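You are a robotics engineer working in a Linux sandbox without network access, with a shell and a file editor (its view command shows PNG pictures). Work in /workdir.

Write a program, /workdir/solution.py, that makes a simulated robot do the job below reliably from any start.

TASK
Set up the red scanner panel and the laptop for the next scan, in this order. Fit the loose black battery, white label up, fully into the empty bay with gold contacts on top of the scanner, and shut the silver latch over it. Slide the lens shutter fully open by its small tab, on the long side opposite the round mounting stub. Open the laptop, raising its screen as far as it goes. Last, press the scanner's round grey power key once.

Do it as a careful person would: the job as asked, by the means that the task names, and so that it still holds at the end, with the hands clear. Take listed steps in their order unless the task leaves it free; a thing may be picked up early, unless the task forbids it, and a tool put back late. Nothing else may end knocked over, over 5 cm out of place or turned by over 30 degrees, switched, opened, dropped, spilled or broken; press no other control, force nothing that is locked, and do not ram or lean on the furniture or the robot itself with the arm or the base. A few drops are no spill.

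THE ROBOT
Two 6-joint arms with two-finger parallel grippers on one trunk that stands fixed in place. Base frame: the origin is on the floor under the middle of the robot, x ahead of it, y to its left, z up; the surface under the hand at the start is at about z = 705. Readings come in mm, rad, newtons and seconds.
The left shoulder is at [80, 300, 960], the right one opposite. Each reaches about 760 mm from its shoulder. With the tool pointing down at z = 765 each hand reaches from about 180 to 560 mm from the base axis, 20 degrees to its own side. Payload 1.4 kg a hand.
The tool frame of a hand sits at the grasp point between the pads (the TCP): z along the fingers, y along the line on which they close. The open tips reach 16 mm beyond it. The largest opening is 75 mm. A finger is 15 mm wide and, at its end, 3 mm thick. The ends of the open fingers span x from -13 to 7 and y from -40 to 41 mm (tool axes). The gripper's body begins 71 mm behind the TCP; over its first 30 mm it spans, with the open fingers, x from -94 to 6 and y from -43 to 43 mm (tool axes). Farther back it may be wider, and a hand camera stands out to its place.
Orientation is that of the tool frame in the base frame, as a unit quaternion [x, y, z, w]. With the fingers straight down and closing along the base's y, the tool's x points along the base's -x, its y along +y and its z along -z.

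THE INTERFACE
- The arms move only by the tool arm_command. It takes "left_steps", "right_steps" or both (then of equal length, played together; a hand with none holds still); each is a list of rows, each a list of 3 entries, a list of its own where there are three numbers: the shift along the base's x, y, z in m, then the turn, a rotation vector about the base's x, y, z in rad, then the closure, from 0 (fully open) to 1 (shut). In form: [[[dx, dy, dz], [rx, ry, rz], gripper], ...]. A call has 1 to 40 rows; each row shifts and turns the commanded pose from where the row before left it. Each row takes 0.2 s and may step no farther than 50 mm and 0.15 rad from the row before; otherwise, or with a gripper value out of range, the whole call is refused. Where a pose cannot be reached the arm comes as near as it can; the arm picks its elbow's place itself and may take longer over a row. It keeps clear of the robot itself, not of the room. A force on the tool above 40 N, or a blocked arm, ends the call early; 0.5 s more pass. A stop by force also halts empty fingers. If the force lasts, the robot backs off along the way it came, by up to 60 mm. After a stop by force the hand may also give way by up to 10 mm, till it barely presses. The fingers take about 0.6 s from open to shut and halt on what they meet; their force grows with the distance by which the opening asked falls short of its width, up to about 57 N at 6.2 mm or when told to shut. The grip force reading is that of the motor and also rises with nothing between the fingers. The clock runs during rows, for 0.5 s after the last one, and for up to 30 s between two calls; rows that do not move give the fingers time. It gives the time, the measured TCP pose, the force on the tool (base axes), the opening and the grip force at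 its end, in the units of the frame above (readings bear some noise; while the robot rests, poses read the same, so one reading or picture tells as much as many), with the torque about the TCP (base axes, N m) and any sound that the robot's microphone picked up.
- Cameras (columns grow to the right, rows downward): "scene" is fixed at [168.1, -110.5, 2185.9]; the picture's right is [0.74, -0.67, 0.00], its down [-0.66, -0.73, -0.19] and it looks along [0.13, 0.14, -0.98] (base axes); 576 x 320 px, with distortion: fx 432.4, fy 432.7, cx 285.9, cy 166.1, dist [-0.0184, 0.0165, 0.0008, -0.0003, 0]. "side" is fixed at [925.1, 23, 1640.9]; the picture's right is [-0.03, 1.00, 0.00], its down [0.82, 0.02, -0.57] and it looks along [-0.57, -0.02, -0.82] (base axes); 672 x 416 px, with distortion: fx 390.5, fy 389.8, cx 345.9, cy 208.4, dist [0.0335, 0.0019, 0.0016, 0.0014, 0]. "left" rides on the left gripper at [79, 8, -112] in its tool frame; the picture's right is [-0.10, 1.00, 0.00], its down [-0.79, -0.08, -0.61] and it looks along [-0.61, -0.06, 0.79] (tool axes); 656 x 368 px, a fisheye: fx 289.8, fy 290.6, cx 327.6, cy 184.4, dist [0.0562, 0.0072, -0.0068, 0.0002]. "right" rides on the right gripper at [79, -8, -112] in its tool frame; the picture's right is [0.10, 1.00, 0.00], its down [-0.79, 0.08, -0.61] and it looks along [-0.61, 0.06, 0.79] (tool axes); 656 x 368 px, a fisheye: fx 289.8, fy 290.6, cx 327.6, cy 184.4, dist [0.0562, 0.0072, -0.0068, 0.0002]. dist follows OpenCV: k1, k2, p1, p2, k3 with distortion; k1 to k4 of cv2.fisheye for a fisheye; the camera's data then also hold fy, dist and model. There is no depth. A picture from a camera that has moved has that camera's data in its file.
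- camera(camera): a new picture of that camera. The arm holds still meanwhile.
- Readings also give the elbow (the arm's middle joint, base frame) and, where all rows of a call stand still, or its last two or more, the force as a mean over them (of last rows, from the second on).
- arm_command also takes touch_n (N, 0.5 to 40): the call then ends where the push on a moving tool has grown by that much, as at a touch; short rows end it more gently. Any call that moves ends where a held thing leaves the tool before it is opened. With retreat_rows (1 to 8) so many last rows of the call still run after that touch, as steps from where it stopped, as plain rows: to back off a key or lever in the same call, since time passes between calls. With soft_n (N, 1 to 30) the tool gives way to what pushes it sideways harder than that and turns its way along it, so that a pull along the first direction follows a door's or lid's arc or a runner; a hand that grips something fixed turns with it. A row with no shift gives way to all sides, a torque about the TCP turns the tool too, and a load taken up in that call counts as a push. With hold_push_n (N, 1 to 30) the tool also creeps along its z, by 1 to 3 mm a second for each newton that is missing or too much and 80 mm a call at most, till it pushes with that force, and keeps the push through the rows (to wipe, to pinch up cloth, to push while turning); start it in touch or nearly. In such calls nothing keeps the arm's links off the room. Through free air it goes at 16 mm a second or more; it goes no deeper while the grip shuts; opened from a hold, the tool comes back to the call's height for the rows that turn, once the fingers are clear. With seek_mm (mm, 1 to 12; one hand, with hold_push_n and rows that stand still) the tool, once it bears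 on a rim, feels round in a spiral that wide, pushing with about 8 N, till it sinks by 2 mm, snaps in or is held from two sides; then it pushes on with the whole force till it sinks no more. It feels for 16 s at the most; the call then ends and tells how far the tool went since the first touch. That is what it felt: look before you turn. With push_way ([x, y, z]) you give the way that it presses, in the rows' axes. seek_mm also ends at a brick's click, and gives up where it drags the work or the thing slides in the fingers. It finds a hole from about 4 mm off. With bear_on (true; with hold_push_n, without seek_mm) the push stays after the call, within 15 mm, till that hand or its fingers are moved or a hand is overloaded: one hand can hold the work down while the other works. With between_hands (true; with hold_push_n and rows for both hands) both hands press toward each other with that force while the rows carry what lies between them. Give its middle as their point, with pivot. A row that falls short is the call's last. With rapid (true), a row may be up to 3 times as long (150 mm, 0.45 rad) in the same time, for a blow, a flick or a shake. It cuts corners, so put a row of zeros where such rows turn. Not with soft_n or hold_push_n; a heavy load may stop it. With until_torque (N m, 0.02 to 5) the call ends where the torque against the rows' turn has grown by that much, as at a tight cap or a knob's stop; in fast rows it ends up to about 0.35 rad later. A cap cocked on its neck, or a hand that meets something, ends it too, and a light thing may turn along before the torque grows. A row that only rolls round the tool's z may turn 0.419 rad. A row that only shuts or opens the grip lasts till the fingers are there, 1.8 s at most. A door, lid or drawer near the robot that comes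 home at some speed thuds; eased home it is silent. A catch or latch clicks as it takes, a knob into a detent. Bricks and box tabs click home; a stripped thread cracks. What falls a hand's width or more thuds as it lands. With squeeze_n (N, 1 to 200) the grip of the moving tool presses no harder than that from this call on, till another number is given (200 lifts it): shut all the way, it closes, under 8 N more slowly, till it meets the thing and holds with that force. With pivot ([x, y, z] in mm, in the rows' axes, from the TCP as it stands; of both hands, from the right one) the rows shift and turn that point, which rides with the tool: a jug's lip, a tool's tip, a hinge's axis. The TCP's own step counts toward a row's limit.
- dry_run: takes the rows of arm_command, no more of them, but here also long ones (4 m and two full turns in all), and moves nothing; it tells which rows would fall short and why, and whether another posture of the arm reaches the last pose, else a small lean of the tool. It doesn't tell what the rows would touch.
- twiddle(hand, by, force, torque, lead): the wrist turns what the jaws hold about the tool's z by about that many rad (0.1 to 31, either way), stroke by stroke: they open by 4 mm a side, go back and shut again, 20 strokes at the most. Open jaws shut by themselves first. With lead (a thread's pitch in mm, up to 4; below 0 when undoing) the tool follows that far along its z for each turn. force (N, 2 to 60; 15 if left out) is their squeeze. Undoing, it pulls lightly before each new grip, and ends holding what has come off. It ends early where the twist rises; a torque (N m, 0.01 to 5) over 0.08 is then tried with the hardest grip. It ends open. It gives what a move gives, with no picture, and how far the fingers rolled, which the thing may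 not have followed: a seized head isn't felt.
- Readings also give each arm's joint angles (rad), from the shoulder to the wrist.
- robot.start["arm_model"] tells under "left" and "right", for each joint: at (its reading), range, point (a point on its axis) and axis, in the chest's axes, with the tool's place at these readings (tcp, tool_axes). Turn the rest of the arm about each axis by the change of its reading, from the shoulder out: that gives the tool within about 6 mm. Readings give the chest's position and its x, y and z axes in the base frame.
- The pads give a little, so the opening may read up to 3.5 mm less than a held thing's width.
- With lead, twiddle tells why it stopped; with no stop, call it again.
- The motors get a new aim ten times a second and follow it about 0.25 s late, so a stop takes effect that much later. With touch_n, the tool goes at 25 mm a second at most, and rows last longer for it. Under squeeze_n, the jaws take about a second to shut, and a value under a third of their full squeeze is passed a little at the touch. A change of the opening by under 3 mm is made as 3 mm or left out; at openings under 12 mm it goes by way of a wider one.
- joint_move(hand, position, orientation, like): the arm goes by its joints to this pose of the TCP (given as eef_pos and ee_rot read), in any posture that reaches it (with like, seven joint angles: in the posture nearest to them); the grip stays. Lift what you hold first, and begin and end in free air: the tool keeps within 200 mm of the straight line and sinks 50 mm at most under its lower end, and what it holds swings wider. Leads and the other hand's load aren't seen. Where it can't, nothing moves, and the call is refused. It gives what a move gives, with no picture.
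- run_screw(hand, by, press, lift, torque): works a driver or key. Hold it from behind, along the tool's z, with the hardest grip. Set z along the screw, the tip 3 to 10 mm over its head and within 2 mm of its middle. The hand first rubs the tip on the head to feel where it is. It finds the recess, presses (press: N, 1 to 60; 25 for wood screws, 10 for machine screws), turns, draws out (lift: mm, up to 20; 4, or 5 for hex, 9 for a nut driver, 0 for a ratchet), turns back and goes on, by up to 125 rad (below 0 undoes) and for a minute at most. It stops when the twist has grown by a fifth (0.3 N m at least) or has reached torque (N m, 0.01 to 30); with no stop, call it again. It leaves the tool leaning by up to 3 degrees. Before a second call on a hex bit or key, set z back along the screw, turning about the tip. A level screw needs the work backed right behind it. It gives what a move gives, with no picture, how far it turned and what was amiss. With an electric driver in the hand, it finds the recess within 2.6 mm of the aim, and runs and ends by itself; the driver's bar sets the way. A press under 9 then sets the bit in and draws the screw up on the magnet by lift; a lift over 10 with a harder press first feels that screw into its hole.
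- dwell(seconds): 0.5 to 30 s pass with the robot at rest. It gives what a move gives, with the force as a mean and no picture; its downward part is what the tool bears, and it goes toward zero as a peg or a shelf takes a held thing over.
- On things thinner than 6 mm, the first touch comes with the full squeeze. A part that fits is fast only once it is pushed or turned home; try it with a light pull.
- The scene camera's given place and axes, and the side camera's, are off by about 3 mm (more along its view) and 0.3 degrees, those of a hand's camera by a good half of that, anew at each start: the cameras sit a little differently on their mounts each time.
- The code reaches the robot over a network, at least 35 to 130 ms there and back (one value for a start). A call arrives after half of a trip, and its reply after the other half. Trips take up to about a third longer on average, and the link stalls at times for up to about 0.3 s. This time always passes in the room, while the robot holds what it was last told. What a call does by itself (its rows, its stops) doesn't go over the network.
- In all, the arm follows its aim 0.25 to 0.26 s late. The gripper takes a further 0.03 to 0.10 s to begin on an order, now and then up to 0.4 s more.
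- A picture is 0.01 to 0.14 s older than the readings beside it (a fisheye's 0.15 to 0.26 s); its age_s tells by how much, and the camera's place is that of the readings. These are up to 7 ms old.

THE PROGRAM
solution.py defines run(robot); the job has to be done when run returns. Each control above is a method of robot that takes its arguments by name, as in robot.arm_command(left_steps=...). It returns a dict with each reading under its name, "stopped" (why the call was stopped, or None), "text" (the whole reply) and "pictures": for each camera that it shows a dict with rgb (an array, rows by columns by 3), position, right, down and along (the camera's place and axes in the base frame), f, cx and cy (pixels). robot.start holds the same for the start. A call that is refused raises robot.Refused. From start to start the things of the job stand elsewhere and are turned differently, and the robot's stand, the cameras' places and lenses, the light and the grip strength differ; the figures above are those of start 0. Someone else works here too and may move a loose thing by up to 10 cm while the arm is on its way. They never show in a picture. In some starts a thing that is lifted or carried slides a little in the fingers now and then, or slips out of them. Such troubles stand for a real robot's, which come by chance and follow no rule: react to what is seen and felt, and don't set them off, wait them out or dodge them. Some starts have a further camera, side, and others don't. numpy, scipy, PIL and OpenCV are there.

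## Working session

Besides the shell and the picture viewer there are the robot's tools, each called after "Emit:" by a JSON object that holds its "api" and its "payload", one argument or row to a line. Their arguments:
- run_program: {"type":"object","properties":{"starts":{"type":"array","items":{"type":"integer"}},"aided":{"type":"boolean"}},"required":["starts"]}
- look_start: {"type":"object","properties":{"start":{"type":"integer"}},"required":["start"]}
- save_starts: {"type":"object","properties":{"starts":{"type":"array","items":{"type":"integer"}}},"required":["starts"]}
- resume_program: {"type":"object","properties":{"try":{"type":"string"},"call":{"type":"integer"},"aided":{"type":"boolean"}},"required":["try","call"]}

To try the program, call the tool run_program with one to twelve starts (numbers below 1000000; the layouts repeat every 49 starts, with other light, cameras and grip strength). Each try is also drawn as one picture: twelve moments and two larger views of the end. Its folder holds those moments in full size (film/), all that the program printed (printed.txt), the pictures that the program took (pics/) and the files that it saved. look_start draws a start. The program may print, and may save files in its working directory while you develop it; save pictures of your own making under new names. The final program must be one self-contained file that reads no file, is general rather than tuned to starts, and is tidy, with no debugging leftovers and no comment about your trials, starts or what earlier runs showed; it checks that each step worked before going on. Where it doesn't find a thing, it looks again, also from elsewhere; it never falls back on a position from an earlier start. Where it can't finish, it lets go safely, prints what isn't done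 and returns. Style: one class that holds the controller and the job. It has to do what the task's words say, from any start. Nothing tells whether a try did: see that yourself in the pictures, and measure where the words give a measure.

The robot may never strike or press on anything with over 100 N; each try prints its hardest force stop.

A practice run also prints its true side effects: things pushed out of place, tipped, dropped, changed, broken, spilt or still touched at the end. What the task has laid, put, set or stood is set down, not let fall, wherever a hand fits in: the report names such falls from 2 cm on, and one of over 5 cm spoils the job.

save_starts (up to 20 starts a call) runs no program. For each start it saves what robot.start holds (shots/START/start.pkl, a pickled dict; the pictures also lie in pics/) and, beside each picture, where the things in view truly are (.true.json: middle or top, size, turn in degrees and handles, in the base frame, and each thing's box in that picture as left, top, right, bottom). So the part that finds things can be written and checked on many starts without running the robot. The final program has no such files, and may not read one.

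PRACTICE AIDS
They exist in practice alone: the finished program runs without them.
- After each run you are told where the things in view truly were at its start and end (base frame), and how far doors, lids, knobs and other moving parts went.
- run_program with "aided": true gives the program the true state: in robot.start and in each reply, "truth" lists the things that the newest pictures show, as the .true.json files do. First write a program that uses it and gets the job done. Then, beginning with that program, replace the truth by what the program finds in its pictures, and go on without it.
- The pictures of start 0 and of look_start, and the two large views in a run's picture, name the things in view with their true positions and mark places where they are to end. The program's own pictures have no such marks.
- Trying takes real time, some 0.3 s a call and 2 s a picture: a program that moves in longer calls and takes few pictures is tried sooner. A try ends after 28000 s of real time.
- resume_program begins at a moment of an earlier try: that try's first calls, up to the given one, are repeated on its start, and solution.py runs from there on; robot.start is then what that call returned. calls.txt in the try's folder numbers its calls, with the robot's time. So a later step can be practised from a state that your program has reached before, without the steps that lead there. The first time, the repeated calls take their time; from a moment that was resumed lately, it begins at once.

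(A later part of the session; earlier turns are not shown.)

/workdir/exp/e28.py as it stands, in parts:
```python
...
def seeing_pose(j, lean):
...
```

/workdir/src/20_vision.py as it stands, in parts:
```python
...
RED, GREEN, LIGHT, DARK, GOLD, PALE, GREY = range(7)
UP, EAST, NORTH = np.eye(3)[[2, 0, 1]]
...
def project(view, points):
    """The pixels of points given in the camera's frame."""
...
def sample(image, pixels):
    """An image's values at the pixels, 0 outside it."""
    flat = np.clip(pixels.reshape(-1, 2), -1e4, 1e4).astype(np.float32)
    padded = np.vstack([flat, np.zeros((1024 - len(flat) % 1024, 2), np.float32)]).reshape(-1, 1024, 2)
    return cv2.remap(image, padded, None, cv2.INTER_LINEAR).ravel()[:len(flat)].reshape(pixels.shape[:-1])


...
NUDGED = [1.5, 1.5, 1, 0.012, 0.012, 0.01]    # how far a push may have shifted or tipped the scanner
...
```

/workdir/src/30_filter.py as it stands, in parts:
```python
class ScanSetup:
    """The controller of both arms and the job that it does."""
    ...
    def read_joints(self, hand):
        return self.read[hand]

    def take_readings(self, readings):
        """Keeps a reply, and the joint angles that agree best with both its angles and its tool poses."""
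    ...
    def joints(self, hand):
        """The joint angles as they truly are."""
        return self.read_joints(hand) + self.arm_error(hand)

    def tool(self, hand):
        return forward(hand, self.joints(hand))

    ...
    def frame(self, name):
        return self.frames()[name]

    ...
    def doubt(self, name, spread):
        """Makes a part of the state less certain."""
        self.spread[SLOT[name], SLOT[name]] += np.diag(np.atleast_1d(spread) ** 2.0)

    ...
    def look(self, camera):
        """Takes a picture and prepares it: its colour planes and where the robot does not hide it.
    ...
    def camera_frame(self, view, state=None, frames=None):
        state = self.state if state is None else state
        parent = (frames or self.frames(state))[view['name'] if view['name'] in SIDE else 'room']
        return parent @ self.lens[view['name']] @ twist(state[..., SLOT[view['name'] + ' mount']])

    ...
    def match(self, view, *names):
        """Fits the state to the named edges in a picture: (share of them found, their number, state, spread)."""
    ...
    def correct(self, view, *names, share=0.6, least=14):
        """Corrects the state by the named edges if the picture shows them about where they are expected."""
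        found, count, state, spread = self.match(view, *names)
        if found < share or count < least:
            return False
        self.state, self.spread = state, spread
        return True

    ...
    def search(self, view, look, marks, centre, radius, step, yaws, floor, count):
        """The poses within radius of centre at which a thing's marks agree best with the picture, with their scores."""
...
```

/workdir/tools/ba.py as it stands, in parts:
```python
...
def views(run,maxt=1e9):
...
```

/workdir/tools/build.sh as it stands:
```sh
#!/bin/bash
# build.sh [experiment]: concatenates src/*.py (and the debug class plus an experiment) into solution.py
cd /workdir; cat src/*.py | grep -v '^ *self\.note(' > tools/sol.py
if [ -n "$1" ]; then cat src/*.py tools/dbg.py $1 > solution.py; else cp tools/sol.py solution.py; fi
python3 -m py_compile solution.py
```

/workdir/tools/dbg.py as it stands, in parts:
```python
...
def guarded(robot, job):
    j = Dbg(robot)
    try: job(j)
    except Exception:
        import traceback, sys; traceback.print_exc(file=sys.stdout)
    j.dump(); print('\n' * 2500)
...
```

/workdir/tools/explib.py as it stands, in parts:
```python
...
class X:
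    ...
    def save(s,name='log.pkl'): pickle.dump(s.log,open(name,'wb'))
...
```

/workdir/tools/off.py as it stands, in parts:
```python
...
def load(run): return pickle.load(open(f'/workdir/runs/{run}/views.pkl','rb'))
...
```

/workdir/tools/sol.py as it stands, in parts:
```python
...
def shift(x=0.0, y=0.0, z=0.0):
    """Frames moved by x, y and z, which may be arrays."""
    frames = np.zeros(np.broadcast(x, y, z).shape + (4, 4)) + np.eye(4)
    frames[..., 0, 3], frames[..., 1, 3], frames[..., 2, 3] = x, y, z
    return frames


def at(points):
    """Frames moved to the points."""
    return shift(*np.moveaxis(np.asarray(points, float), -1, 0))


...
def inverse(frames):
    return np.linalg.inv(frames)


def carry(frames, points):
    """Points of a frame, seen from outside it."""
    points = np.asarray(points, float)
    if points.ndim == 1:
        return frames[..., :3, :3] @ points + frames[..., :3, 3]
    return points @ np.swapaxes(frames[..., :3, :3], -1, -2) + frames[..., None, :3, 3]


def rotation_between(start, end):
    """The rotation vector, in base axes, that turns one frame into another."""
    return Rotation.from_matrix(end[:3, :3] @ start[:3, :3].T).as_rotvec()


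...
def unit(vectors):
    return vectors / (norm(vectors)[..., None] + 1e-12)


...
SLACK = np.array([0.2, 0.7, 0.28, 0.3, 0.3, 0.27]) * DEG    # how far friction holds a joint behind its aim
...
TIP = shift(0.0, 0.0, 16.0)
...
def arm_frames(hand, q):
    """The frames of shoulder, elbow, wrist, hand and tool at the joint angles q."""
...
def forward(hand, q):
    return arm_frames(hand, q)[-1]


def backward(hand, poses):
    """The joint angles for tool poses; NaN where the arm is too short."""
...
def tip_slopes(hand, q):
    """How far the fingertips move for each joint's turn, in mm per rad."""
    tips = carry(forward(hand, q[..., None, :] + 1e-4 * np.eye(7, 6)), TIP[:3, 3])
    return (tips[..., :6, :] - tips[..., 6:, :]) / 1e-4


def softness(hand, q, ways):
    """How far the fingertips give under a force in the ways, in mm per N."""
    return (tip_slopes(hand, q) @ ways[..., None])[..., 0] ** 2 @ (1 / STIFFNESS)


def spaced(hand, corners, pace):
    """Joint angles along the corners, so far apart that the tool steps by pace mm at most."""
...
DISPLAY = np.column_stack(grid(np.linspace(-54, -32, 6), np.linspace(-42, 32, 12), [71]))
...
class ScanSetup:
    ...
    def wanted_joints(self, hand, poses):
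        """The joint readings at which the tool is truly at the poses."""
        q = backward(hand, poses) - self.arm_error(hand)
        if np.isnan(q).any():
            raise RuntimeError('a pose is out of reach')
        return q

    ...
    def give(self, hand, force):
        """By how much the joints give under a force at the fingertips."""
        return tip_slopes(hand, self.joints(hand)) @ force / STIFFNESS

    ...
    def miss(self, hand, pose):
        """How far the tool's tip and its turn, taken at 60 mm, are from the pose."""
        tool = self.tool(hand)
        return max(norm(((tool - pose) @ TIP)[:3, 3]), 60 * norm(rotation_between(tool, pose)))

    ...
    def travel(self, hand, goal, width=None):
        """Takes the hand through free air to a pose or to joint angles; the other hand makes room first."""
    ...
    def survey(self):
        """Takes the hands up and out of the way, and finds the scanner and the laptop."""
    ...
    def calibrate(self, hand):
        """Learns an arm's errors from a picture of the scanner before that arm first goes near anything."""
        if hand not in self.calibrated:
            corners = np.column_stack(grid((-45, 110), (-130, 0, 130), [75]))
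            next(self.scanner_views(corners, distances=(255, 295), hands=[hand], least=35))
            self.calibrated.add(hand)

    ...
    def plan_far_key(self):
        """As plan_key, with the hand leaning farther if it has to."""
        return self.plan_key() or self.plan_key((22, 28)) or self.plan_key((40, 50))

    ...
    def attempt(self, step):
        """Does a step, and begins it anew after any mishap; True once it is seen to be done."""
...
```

```bash
cd /workdir && grep -n -A14 '^key 16' runs/070_start470/printed.txt | cut -c1-170 | head -60; for s in 449 458 459 477 488; do echo == $s; grep -A4 '^key 16' runs/070_start$s/printed.txt | cut -c1-150; done; cat exp/e28.py | head -60
```

```text
181:key 16 l t439 err [-0.5 -0.4 11. ] [-0.1  0.  -0. ] F [-4.1, 1.8, 0.9] w 0.0 36.3
182-  HEARD 441.1 click
183-key l t441 err [-3.2  1.2 -0.5] [ 0.5  0.5 -0.2] F [-10.1, 4.9, 9.2] w 0.0 36.6
184-key l t442 err [-53.6  29.3  59.3] [ 5.5  8.4 -0.1] F [-1.8, 1.0, -1.1] w 0.0 36.6
185-  see 54 left ('scanner',) 0.97 37 True
186-display 62 [-0.    0.02  0.17] t445
187-  see 55 left ('scanner',) 1.00 36 True
188-display 64 [-0.01 -0.01 -0.01] t447
189- t447
190-Mishap: the display stays dark
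191-  see 57 scene ('scanner',) 0.88 109 True
192-  see 57 side ('scanner',) 0.87 109 True
193-  see 59 scene ('laptop',) 0.98 64 True
194-  see 59 side ('laptop',) 0.86 54 True
195-  see 60 right ('scanner',) 1.00 107 True
--
201:key 16 l t477 err [-1.3  0.8  9.7] [0.3 0.4 0. ] F [-5.6, 2.2, -1.0] w 0.0 37.1
202-  HEARD 479.0 click
203-key l t479 err [-0.8  1.7  0.2] [0.6 0.4 0. ] F [-5.1, 2.4, 9.6] w 0.0 36.7
204-key l t480 err [-50.6  26.8  57.6] [4.5 8.3 0.1] F [0.4, -0.5, -1.1] w 0.0 36.1
205-  see 64 left ('scanner',) 1.00 38 True
206-display 67 [0.12 0.14 0.27] t482
207-DONE press the power key t482
208-drag scanner right hold [142.4  45.5  48.  155.9  -0.  -90. ] load [-10.5   6.    0. ] to [-131.5   14.9    0.     0.     0.    47.1] t482
209-  see 65 right ('scanner',) 0.00 0 False
210-push 6/3 of 216 9.7 N soft 4.4 w 0.0 r t499 err [-1.9 -0.  -0.2] [-1.  -0.4 -0.9] F [-7.0, 10.2, 1.3] w 7.5 51.1
211-push 24/18 of 216 9.0 N soft 4.1 w 0.0 r t500 err [-0.5  0.4  0.2] [-1.1 -0.2 -1.9] F [-1.9, 9.6, -4.9] w 7.5 51.1
212-push 41/38 of 216 7.5 N soft 3.8 w 0.0 r t501 err [ 0.7  0.4 -0.6] [-0.5 -0.3 -1.1] F [-0.9, 8.6, -5.8] w 7.2 51.2
213-push 58/55 of 216 6.7 N soft 3.6 w 0.0 r t502 err [-0.4  0.4 -0.2] [-0.3  0.1 -1. ] F [-1.7, 10.0, -6.4] w 7.2 51.1
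214-push 68/72 of 216 5.9 N soft 3.6 w 0.0 r t504 err [-1.6 -1.  -1.1] [0.  0.4 0.9] F [-9.3, 8.0, 4.2] w 7.5 50.7
215-push 83/82 of 216 7.0 N soft 3.6 w 0.0 r t505 err [-1.6 -0.7 -0.9] [-0.2  0.1 -0.6] F [-6.3, 6.1, 5.1] w 7.2 51.2
== 449
key 16 r t278 err [ 1.6  1.1 12.4] [-0.  -0.3  0.1] F [0.6, -0.5, 1.4] w 0.0 38.3
  HEARD 279.8 click
key r t280 err [-4.6 -3.3 -5.6] [-0.4  1.  -0.4] F [-5.6, 0.5, 9.0] w 0.0 38.3
key r t281 err [-56.8  -2.9  62.8] [-0.5  9.3 -0.3] F [0.9, -0.3, -0.6] w 0.0 38.6
  see 43 right ('scanner',) 0.98 80 True
== 458
key 16 l t337 err [ 0.   1.  12.6] [0.1 0.1 0.1] F [-6.3, 3.4, 0.4] w 0.0 37.3
  HEARD 338.8 click
key l t339 err [-0.3  0.1  3. ] [ 0.2 -0.2 -0.4] F [1.7, -0.8, 11.0] w 0.0 37.0
key l t340 err [-51.1  27.9  57.8] [ 4.9  8.  -0.7] F [0.7, -0.4, -0.7] w 0.0 37.3
  see 49 left ('scanner',) 1.00 34 True
== 459
key 16 l t388 err [ 1.  -1.1 12.2] [0.  0.2 0.3] F [7.7, -3.9, 0.2] w 0.0 37.9
  HEARD 390.5 click
key l t390 err [-1.   1.8 -0.9] [ 0.1  0.1 -0.2] F [1.4, -2.1, 7.3] w 0.0 37.4
key l t392 err [-46.9  29.1  74.8] [ 3.7  7.5 -0.4] F [-2.2, 0.9, -0.4] w 0.0 37.7
  see 52 left ('scanner',) 0.97 75 True
== 477
key 16 r t319 err [ 1.7 -0.5 16.9] [ 0.  -0.2 -0. ] F [8.2, 2.2, 0.2] w 0.0 35.5
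  HEARD 320.5 click
key r t320 err [-2.1 -0.5 -0.5] [-0.2  0.2  0.1] F [-7.0, -3.3, 10.0] w 0.0 35.8
key r t322 err [-56.  -25.3  52.5] [-4.8  9.  -0.2] F [-2.0, -0.7, -1.3] w 0.0 36.5
  see 44 right ('scanner',) 1.00 98 True
== 488
key 16 l t452 err [-0.4  0.1 10.7] [ 0.1  0.2 -0. ] F [-9.0, 5.7, 1.5] w 0.0 38.6
  HEARD 454.1 click
key l t454 err [-0.6 -0.4 -1.1] [-0.3  0.3 -0. ] F [6.7, -3.4, 9.8] w 0.0 38.1
key l t455 err [-52.3  25.9  60.6] [3.  8.9 0.1] F [0.9, 1.0, -0.4] w 0.0 38.4
  see 55 left ('scanner',) 0.92 82 True
def key_trials(j, hand, pose, presses, releases, rounds):
    j.closure[hand] = 1.0
    def peek():
        view = ScanSetup.look(j, hand); ScanSetup.correct(j, view, 'scanner')
        for camera in ('side', 'scene', None):
            pixels = project(view, carry(inverse(j.camera_frame(view)) @ j.frame('scanner'), DISPLAY))
            blue = -sample(view['planes'][GOLD], pixels)[sample(view['free'], pixels) > 0.9]
            if len(blue) > 5: break
            view = ScanSetup.look(j, camera)
        return np.median(blue) > 0.06
    def raw(aims, **o):
        q = np.vstack([j.aim[hand], aims]); poses = forward(hand, q)
        rows = [[((b - a)[:3, 3] / 1000).tolist(), rotation_between(a, b).tolist(), j.closure[hand]] for a, b in zip(poses, poses[1:])]
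        for k in range(0, len(rows), 40): ScanSetup.take_readings(j, j.robot.arm_command(**{hand + '_steps': rows[k:k + 40]}, **o))
        for aim in q[1:]:
            j.trail[hand] = np.clip(j.trail[hand] + aim - j.aim[hand], -SLACK, SLACK); j.aim[hand] = aim
        if j.readings['stopped'] or 'out of reach' in j.readings['text']:
            j.aim[hand], j.trail[hand] = j.read_joints(hand), np.zeros(6); return False
        return True
    def ramp(corners, pace, still=1):
        q = spaced(hand, np.vstack([j.aim[hand], corners]), pace)[1:]
        return np.vstack([q] + [q[-1]] * still)
    def settle(pose, within, n):
        for _ in range(n):
            if j.miss(hand, pose) > within: raw(ramp(j.aims(hand, [pose]), 12))
    j.travel(hand, j.frame('scanner') @ shift(z=45) @ pose, 0)
    settle(j.frame('scanner') @ shift(z=22) @ pose, 1.5, 3)
    lit = peek(); P, R = {k: '' for k in presses}, {k: '' for k in releases}; n = 0
    print('levers', tip_slopes(hand, j.joints(hand))[:, 2].round())
    for r in range(rounds):
      for name, press in presses.items():
        rel = list(releases)[(n + r * (len(presses) % len(releases) == 0)) % len(releases)]; n += 1
        down = j.frame('scanner') @ shift(z=-2) @ pose
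        hover = j.wanted_joints(hand, shift(z=35) @ down)
        j.heard = ''
        env = dict(j=j, hand=hand, down=down, raw=raw, ramp=ramp, settle=settle, up=j.give(hand, UP))
        ok = press(**env); heard = j.heard
        mid = peek(); F = j.readings[hand + '_ft_force']; z = (j.tool(hand) - down)[2, 3]
        ok2 = releases[rel](**env)
        j.doubt('scanner', NUDGED)
        raw(ramp([hover], 30, 2))
        settle(shift(z=22) @ down, 2.5, 2)
        end = peek()
        P[name] += ('.' if mid != lit else 'X' if 'click' in heard else '0') + ('' if ok else 's') + ('2' if heard.count('click') > 1 else '')
        R[rel] += ('.' if mid == end else 'X') + ('' if ok2 else 's')
        print('T', name, rel, 'z %.1f' % z, F, mid != lit, mid == end, ok, ok2, j.heard); lit = end
    for k, v in {**P, **R}.items(): print('SUM %-10s %2d %s' % (k, v.count('X'), v))

def p_ramp(pace, force, start=12, axis=False):
    def f(j, hand, down, raw, ramp, settle, up):
        way = UP
        if axis: way = unit((arm_frames(hand, j.joints(hand))[3] - j.tool(hand) @ TIP)[:3, 3]); way = way / way[2]
        settle(at(start * way) @ down, 1.5, 3)
        aims = j.aims(hand, [down]); return raw(ramp(aims + [aims[-1] - j.give(hand, force * way)], pace))
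    return f
def p_hold(force):
    def f(j, hand, down, raw, ramp, settle, up):
        settle(shift(z=7) @ down, 1.5, 3)
        raw([j.aim[hand]] * 8, hold_push_n=force, push_way=[0, 0, -1], bear_on=True)
        j.aim[hand] = j.read_joints(hand); return True
```

```bash
cd /workdir && tools/build.sh && tools/py <<'EOF'
import pickle, numpy as np, cv2
from PIL import Image
V=pickle.load(open('/workdir/runs/070_start470/views.pkl','rb'))
ims=[V[k]['pic']['rgb'] for k in (53,54,55,64)]
print([ (k,V[k]['pic']['name'],V[k]['readings']['t']) for k in (53,54,55,64)])
Image.fromarray(np.vstack([np.hstack(ims[:2]),np.hstack(ims[2:])])).save('/workdir/v/a.png')
EOF
```

```text
[(53, 'left', 437.8), (54, 'left', 444.8), (55, 'left', 447.1), (64, 'left', 482.4)]
```

View /workdir/v/a.png

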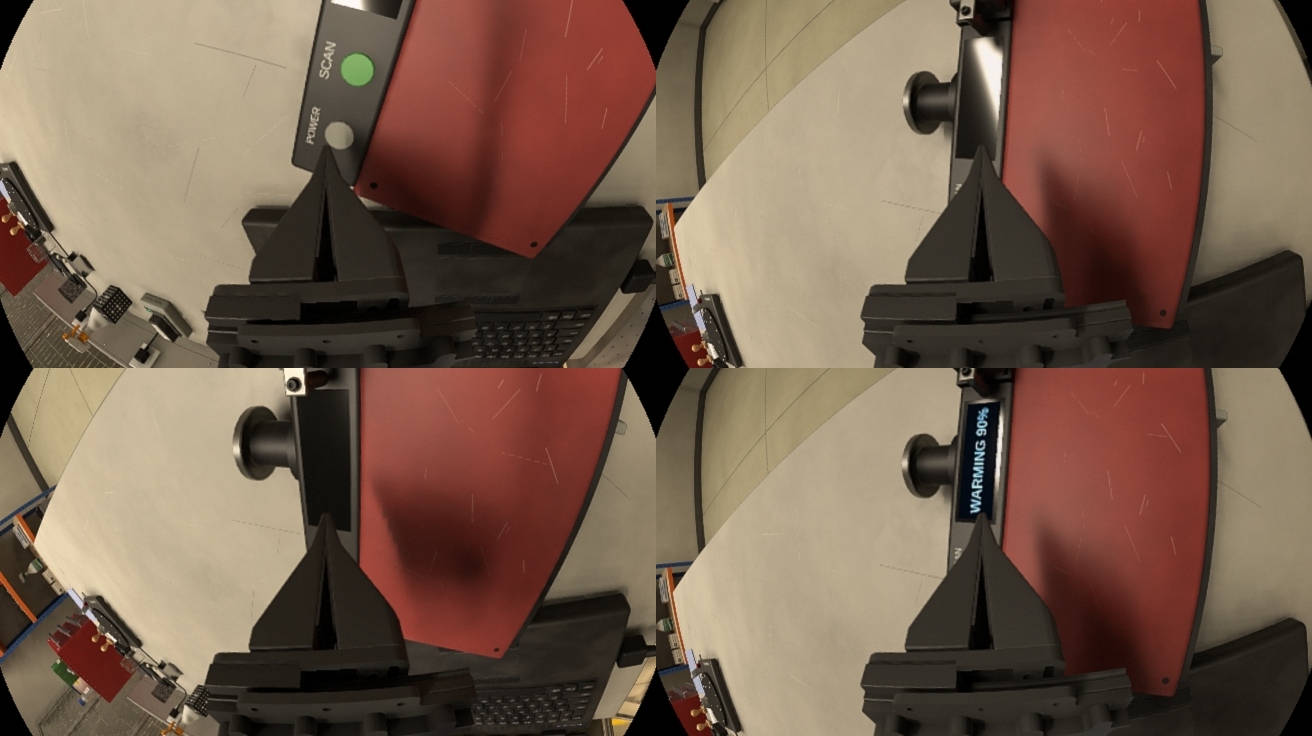

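```bash
cd /workdir && sed -n 60,140p exp/e28.py; ls exp | tr '\n' ' '; echo; for r in 066 047 048 046; do echo "=== $r"; for d in runs/${r}_start*; do echo $d $(grep -h '^levers' $d/printed.txt | head -1); grep -h '^SUM' $d/printed.txt; done; done 2>/dev/null | head -150
```

```text
        j.aim[hand] = j.read_joints(hand); return True
    return f
def r_lift(height, inward, wrist=0.0):
    def f(j, hand, down, raw, ramp, settle, up):
        aim = forward(hand, j.aim[hand])
        way = unit((arm_frames(hand, j.aim[hand])[0] - aim)[:3, 3] * [1, 1, 0])
        top = backward(hand, at(height * UP + inward * way) @ aim)
        top[3:5] += wrist * unit(tip_slopes(hand, j.aim[hand])[3:5, 2])
        return raw([top] * 3, rapid=True)
    return f
def seeing_pose(j, lean):
    scanner = j.frame('scanner')
    turns = turn('z', -heading(scanner)) @ leaning((lean,))
    poses = touching(POWER_KEY, -UP[None], turns)
    right, down, _ = np.moveaxis(unit(carry(inverse(shift(z=10) @ poses[:, 0] @ CAMERA), DISPLAY)), -1, 0)
    shown = ((np.abs(right) < 0.8) & (np.abs(down) < 0.5) & (down < np.maximum(np.abs(right) - 0.25, 0))).mean(1)
    hand, index = j.best_path(scanner @ shift(z=np.array([45, 0])) @ poses, 100 * (shown < 0.3), 0, touch=('strip', 'scanner'), margin=2)
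    print(hand, 'shown', shown[index])
    return hand, poses[index, 0]
def p_now():
    def f(j, hand, down, raw, ramp, settle, up):
        settle(shift(z=12) @ down, 1.5, 3)
        aims = j.aims(hand, [down]); pace = np.clip(4.2 * softness(hand, j.joints(hand), UP) - 4.5, 6, 17)
        return raw(ramp(aims + [aims[-1] - 8 * up], pace))
    return f
def p_rest(pace, depth=0.5, force=8):
    def f(j, hand, down, raw, ramp, settle, up):
        settle(shift(z=10) @ down, 1.5, 3)
        raw(ramp(j.aims(hand, [shift(z=-depth) @ down]), 2.5, 2))
        early = 'click' in j.heard
        if early: print('EARLY')
        return raw(ramp([j.aim[hand] - force * up], pace))
    return f
def run(robot): guarded(robot, job)
def job(j):
    j.survey(); j.attempt(j.fit_battery); j.attempt(j.shut_latch)
    hand, pose = j.plan_far_key()
    j.calibrate(hand)
    hand, pose = seeing_pose(j, 24)
    j.calibrate(hand)
    print('soft', softness(hand, backward(hand, j.frame('scanner') @ pose), UP))
    key_trials(j, hand, pose, {'now': p_now(), 'rest22': p_rest(22), 'rest14': p_rest(14), 'rest7': p_rest(7)}, {'lift': r_lift(115, 20)}, 12)
all.py e1.py e10.py e11.py e12.py e13.py e14.py e15.py e16.py e17.py e18.py e19.py e2.py e20.py e21.py e22.py e23.py e24.py e25.py e26.py e27.py e28.py e29.py e3.py e4.py e5.py e6.py e7.py e8.py e9.py keylib.py 
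=== 066
runs/066_start269 levers [ 0. -582. -352. -105. -17. 18.]
SUM now         0 ............
SUM rest22      5 X.X2.X.X..X2..
SUM rest14      2 ....X2....X..2
SUM rest7       3 ....X.X.2..X.
SUM lift        0 ................................................
runs/066_start406 levers [ 0. -300. -253. -64. 4. 1.]
SUM now         1 ..........X.
SUM rest22      1 .....X......
SUM rest14      0 ............
SUM rest7       1 .......X....
SUM lift        0 ................................................
runs/066_start411 levers [ 0. -504. -313. -80. -9. 12.]
SUM now         1 Xs...........
SUM rest22      4 .X....XX.X..
SUM rest14      3 ....XX.X....
SUM rest7       2 ......X...X.
SUM lift        0 ................................................
runs/066_start416 levers [ 0. -581. -350. -103. -16. 17.]
SUM now         1 ......X.....
SUM rest22      5 .X...X.X.XX.
SUM rest14      2 .......X.X2..
SUM rest7       5 XX.X..X....X
SUM lift        0 ................................................
runs/066_start422 levers [ 0. -258. -267. -94. -6. 16.]
SUM now         0 ............
SUM rest22      0 ............
SUM rest14      3 .....X....XX
SUM rest7       3 ....X.....XX
SUM lift        0 ................................................
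runs/066_start431 levers [ 0. -565. -344. -101. -12. 17.]
SUM now        12 XXXXXXXXXXXX
SUM rest22     12 XXXXXXXXXXXX
SUM rest14     12 XXXXXXXXXXXX
SUM rest7      12 X2XXXXXXXXXXX
SUM lift        0 ................................................
=== 047
runs/047_start0 levers [ 0. -346. -184. 41. -15. 0.]
SUM now         0 ..............
SUM f10         0 ..s............
SUM f14         0 ....s..s......s..
SUM f19         0 .s...s..s....s..s..
SUM step        0 ...s.s.s...s.s...s..
SUM lift        1 .................X....................................................
runs/047_start24 levers [ 0. -577. -332. -81. -44. 11.]
SUM now         3 ..X......X2.X.2.
SUM f10         6 XX2..X2..X.XX...
SUM f14         1 ...X..........
SUM f19         0 ..s............
SUM step        1 ..2.....X......s
SUM lift        1 ...............................X......................................
runs/047_start34 levers [ 0. -501. -263. -12. 68. 3.]
SUM now         1 .......X......
SUM f10         0 ..............
SUM f14         1 .X............
SUM f19         0 ..............
SUM step        1 ....Xs.........
SUM lift        0 ......................................................................
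runs/047_start39 levers [ 0. -568. -327. -76. -43. 10.]
SUM now         4 X....X..X.X...
SUM f10         3 ..X........XX.
SUM f14         0 ..............
SUM f19         2 X.......X...s..
SUM step        4 .s.Xs2..s..X2...sX.sX
SUM lift        0 ......................................................................
runs/047_start73 levers [ 0. -579. -332. -81. -43. 11.]
SUM now         3 .X2.X....X.....
SUM f10         5 ..X.XsX.X2.....X2
SUM f14         2 ...........XX2.
SUM f19         0 ...s........s...
SUM step        4 XX2Xs........2.X2.
SUM lift        2 .......................................X.............................X
=== 048
runs/048_start0
runs/048_start14
runs/048_start17
runs/048_start20
=== 046
runs/046_start0 levers [ 0. -350. -184. 41. -11. -1.]
SUM no display
runs/046_start11 levers [ 0. -136. -166. 23. -35. 0.]
SUM no display
runs/046_start24 levers [ 0. -574. -328. -77. -40. 11.]
SUM no display
runs/046_start27 levers [ 0. -568. -329. -79. -43. 11.]
SUM no display
runs/046_start34 levers [ 0. -564. -324. -74. 57. -10.]
SUM no display
runs/046_start39 levers [ 0. -572. -334. -86. -41. 12.]
SUM no display
```

```bash
cd /workdir && for f in $(grep -l '^SUM' runs/0[2-5]*_start*/printed.txt | grep -v -E '04[67]_'); do echo $f $(grep -h '^levers' $f | head -1); grep -h '^SUM' $f; done | cut -c1-110 | head -90; for d in runs/066_start{269,411,416,422,406}; do grep -E '^(EARLY|T )' $d/printed.txt | awk '/^EARLY/{e=1;next} {k=$2" "(e?"early":"late"); n[k]++; if($0 ~ /\] False/) x[k]++; e=0} END{for(k in n) printf "%s %d/%d; ", k, x[k], n[k]; print ""}'; done; ls -d runs/0[23]* | cut -d_ -f1 | uniq -c | tr '\n' ' '
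```

```text
runs/045_start269/printed.txt levers [ 0. -580. -364. -128. -5. 22.]
SUM now         4 ..X..X..X..X
SUM slow        5 X....X.XX.2.X
SUM fast        0 ......s......
SUM axis        3 ..X..XX.....
SUM axisfast    5 XXX....X.X..
SUM hold        7 .X.X..XXXX.X
SUM lift        0 ...............
SUM liftwrist   2 ..X........X...
SUM liftout     1 ....X.........
SUM liftin      1 ......X.......
SUM wrist       3 X.......X...X.
runs/059_start407/printed.txt
SUM force X....
SUM pos ...X.
SUM old XXX
now late 0/12; rest22 late 0/1; rest22 early 5/11; rest14 early 2/12; rest7 early 3/12; 
now late 1/12; rest22 early 4/12; rest14 early 3/12; rest7 early 2/12; 
now late 1/12; rest22 late 1/1; rest22 early 4/11; rest7 late 0/1; rest14 early 2/11; rest7 early 5/11; rest14 late 0/1; 
now late 0/12; rest22 early 0/12; rest7 late 1/1; rest14 early 2/11; rest7 early 2/11; rest14 late 1/1; 
now late 1/12; rest22 early 1/12; rest14 early 0/12; rest7 early 1/12; 
      1 runs/020       6 runs/021       6 runs/022       1 runs/023       1 runs/024       1 runs/025       6 runs/026       6 runs/027       6 runs/028       1 runs/029       1 runs/030       1 runs/031       1 runs/032       1 runs/033       1 runs/034       1 runs/035       1 runs/036       1 runs/037       1 runs/038       6 runs/039 
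```

```bash
cd /workdir && for f in runs/0{55,56,57,58,59,60,61,62,63,64,65,70}_start*/printed.txt; do python3 - $f <<'EOF'
import sys,re
L=open(sys.argv[1]).read().split('\n')
for i,l in enumerate(L):
    m=re.match(r'key (\d+) (.) t',l)
    if m:
        rest=L[i+1:i+14]
        d=[x for x in rest if x.startswith('display')]
        lit=any(float(re.findall(r'-?\d+\.\d*',x)[0])>0.04 for x in d[:2])
        k=[x for x in rest if re.match(r'key . t',x)]
        print(sys.argv[1][5:-12],m[1],'OK' if lit else 'XX', re.search(r'err (\[.*?\])',l)[1], re.search(r'err (.*) w',k[0])[1] if k else '')
EOF
done 2>/dev/null | sort -k2,2n | awk '$2>0 || $3=="XX" {print} {n[$2]++; if($3=="XX") x[$2]++} END{for(k in n) print k, x[k]+0, n[k]}'
```

```text
055_start374 0 XX [ 0.5  0.3 12.6] [ 0.1  1.5 -0.1] [0.2 0.1 0.1] F [2.5, -1.7, 1.5]
056_start393 0 XX [-0.1 -0.3  8.6] [-0.1  0.   4.3] [-0.2  0.   0.1] F [2.7, 0.9, 14.8]
055_start362 8 OK [ 0.3  1.  10.8] [-2.1  1.   0.7] [-0.   0.2 -0. ] F [0.5, -0.4, 11.7]
056_start408 8 OK [-0.7 -0.2 11.2] [-1.1  2.5 -1.2] [0.6 1.  0.4] F [-2.5, 0.1, 11.4]
070_start524 8 OK [ 0.9 -1.4 10. ] [-2.1  1.1 -0.6] [-0.2  0.5  0.3] F [2.4, -2.2, 10.5]
065_start400 16 OK [ 0.5 -0.6 11.5] [-3.5 -1.9 -4.9] [-0.9  0.7 -0.2] F [-3.2, -0.6, 8.7]
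065_start409 16 OK [-1.4 -0.5 11.1] [ 0.1  2.  -0.2] [ 0.5  0.2 -0.2] F [2.7, -2.1, 9.8]
065_start416 16 OK [-0.2  0.3 14.3] [-0.9  1.1 -0.1] [ 0.3  0.5 -0.2] F [-0.1, -0.2, 9.3]
065_start421 16 OK [-3.2  1.1  7. ] [-3.1  2.6 -0.7] [0.5 1.5 0.1] F [0.1, -0.9, 9.2]
065_start428 16 OK [ 0.5 -1.3 11.9] [-0.4  0.7  0.3] [-0.3  0.   0.5] F [2.2, -0.2, 7.9]
065_start431 16 OK [-0.3  0.2 12.3] [-0.2  1.8 -0.2] [0.5 0.  0.2] F [-8.9, 3.1, 10.2]
065_start431 16 XX [ 0.7 -0.2 13. ] [-3.   1.9 -1.2] [ 0.5  0.6 -0.1] F [0.0, 1.1, 9.9]
065_start439 16 OK [ 0.7 -0.  11.3] [-2.2  0.  -0.1] [0.5 0.2 0. ] F [-2.8, 1.9, 11.1]
070_start449 16 OK [ 1.6  1.1 12.4] [-4.6 -3.3 -5.6] [-0.4  1.  -0.4] F [-5.6, 0.5, 9.0]
070_start458 16 OK [ 0.   1.  12.6] [-0.3  0.1  3. ] [ 0.2 -0.2 -0.4] F [1.7, -0.8, 11.0]
070_start459 16 OK [ 1.  -1.1 12.2] [-1.   1.8 -0.9] [ 0.1  0.1 -0.2] F [1.4, -2.1, 7.3]
070_start470 16 OK [-1.3  0.8  9.7] [-0.8  1.7  0.2] [0.6 0.4 0. ] F [-5.1, 2.4, 9.6]
070_start470 16 XX [-0.5 -0.4 11. ] [-3.2  1.2 -0.5] [ 0.5  0.5 -0.2] F [-10.1, 4.9, 9.2]
070_start477 16 OK [ 1.7 -0.5 16.9] [-2.1 -0.5 -0.5] [-0.2  0.2  0.1] F [-7.0, -3.3, 10.0]
070_start488 16 OK [-0.4  0.1 10.7] [-0.6 -0.4 -1.1] [-0.3  0.3 -0. ] F [6.7, -3.4, 9.8]
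0 2 34
8 0 3
16 2 15
```

```bash
cd /workdir && python3 - <<'EOF'
s=open('/workdir/exp/e28.py').read()
seeing=s[s.index('def seeing_pose'):s.index('def p_now')]
new='''
def trials(j, hand, pose, variants, rounds):
    j.closure[hand] = 1.0
    def peek():
        view = ScanSetup.look(j, hand); ScanSetup.correct(j, view, 'scanner')
        for camera in ('side', 'scene', None):
            if view['name'] != hand: ScanSetup.correct(j, view, 'scanner')
            pixels = project(view, carry(inverse(j.camera_frame(view)) @ j.frame('scanner'), DISPLAY))
            blue = (-sample(view['planes'][GOLD], pixels) - 0.15 * sample(view['planes'][LIGHT], pixels))[sample(view['free'], pixels) > 0.9]
            if len(blue) > 5 or camera is None: break
            if camera in j.fixed_cameras: view = ScanSetup.look(j, camera)
        return np.median(blue) > 0.035, np.median(blue)
    def raw(aims, **o):
        q = np.vstack([j.aim[hand], aims]); poses = forward(hand, q)
        rows = [[((b - a)[:3, 3] / 1000).tolist(), rotation_between(a, b).tolist(), j.closure[hand]] for a, b in zip(poses, poses[1:])]
        for k in range(0, len(rows), 40): ScanSetup.take_readings(j, j.robot.arm_command(**{hand + '_steps': rows[k:k + 40]}, **o))
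        for aim in q[1:]:
            j.trail[hand] = np.clip(j.trail[hand] + aim - j.aim[hand], -SLACK, SLACK); j.aim[hand] = aim
        if j.readings['stopped'] or 'out of reach' in j.readings['text']:
            j.aim[hand], j.trail[hand] = j.read_joints(hand), np.zeros(6); return False
        return True
    def ramp(corners, pace, still=1):
        q = spaced(hand, np.vstack([j.aim[hand], corners]), pace)[1:]
        return np.vstack([q] + [q[-1]] * still)
    def settle(pose, within, n):
        for _ in range(n):
            if j.miss(hand, pose) > within: raw(ramp(j.aims(hand, [pose]), 12))
    def top(q):
        aim = forward(hand, q); way = unit((arm_frames(hand, q)[0] - aim)[:3, 3] * [1, 1, 0])
        return backward(hand, at(115 * UP + 20 * way) @ aim)
    j.travel(hand, j.frame('scanner') @ shift(z=45) @ pose, 0)
    settle(j.frame('scanner') @ shift(z=22) @ pose, 1.5, 3)
    lit = peek()[0]; P = {k: '' for k in variants}
    out = unit((j.frame('scanner') @ pose)[:3, 2] * [1, 1, 0]); soft = softness(hand, j.joints(hand), UP)
    print('levers', tip_slopes(hand, j.joints(hand))[:, 2].round(), 'out in tool', (out @ (j.frame('scanner') @ pose)[:3, :3]).round(2), 'soft %.1f' % soft)
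    for r in range(rounds):
      for name, (offset, pace, peck) in variants.items():
        middle = j.frame('scanner') @ shift(z=-2) @ pose; down = at(offset * out) @ middle
        hover = j.wanted_joints(hand, shift(z=35) @ middle)
        pace = pace or np.clip(4.2 * soft - 4.5, 6, 17)
        settle(shift(z=12) @ down, 1.5, 3); j.heard = ''
        e0 = ((j.tool(hand) - middle) @ TIP)[:3, 3]
        aims = j.aims(hand, [down])
        if peck:
            q = ramp(aims + [aims[-1] - peck / soft * j.give(hand, UP)], pace, 0)
            ok = raw(np.vstack([q] + [top(q[-1])] * 3), rapid=True); e1 = e0
        else:
            ok = raw(ramp(aims + [aims[-1] - 8 * j.give(hand, UP)], pace))
            e1 = ((j.tool(hand) - middle) @ TIP)[:3, 3]
            raw([top(j.aim[hand])] * 3, rapid=True)
        heard = j.heard
        j.doubt('scanner', NUDGED)
        raw(ramp([hover], 30, 2))
        settle(shift(z=22) @ middle, 2.5, 2)
        end, value = peek()
        P[name] += ('.' if end != lit else 'X' if 'click' in heard else '0') + ('' if ok else 's')
        print('T', name, P[name][-2:].strip('s')[-1], 'hover %.1f %.1f end %.1f %.1f' % (e0 @ out, e0[2], e1 @ out, e1[2]), '%.2f' % value, ok, heard); lit = end
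    for k, v in P.items(): print('SUM %-10s %2d %s' % (k, v.count('X'), v))
''' + seeing + '''
def run(robot): guarded(robot, job)
def job(j):
    j.survey(); j.attempt(j.fit_battery); j.attempt(j.shut_latch)
    hand, pose = j.plan_far_key()
    j.calibrate(hand)
    hand, pose = seeing_pose(j, 22)
    j.calibrate(hand)
    trials(j, hand, pose, {'now': (0, 0, 0), 'out5': (5, 0, 0), 'slow': (0, 9, 0), 'slow5': (5, 9, 0), 'peck5': (3, 0, 5), 'peck12': (3, 0, 12)}, 10)
'''
open('/workdir/exp/e30.py','w').write(new)
EOF
tools/build.sh exp/e30.py && python3 -c "import solution"
```

```text
(no output)
```

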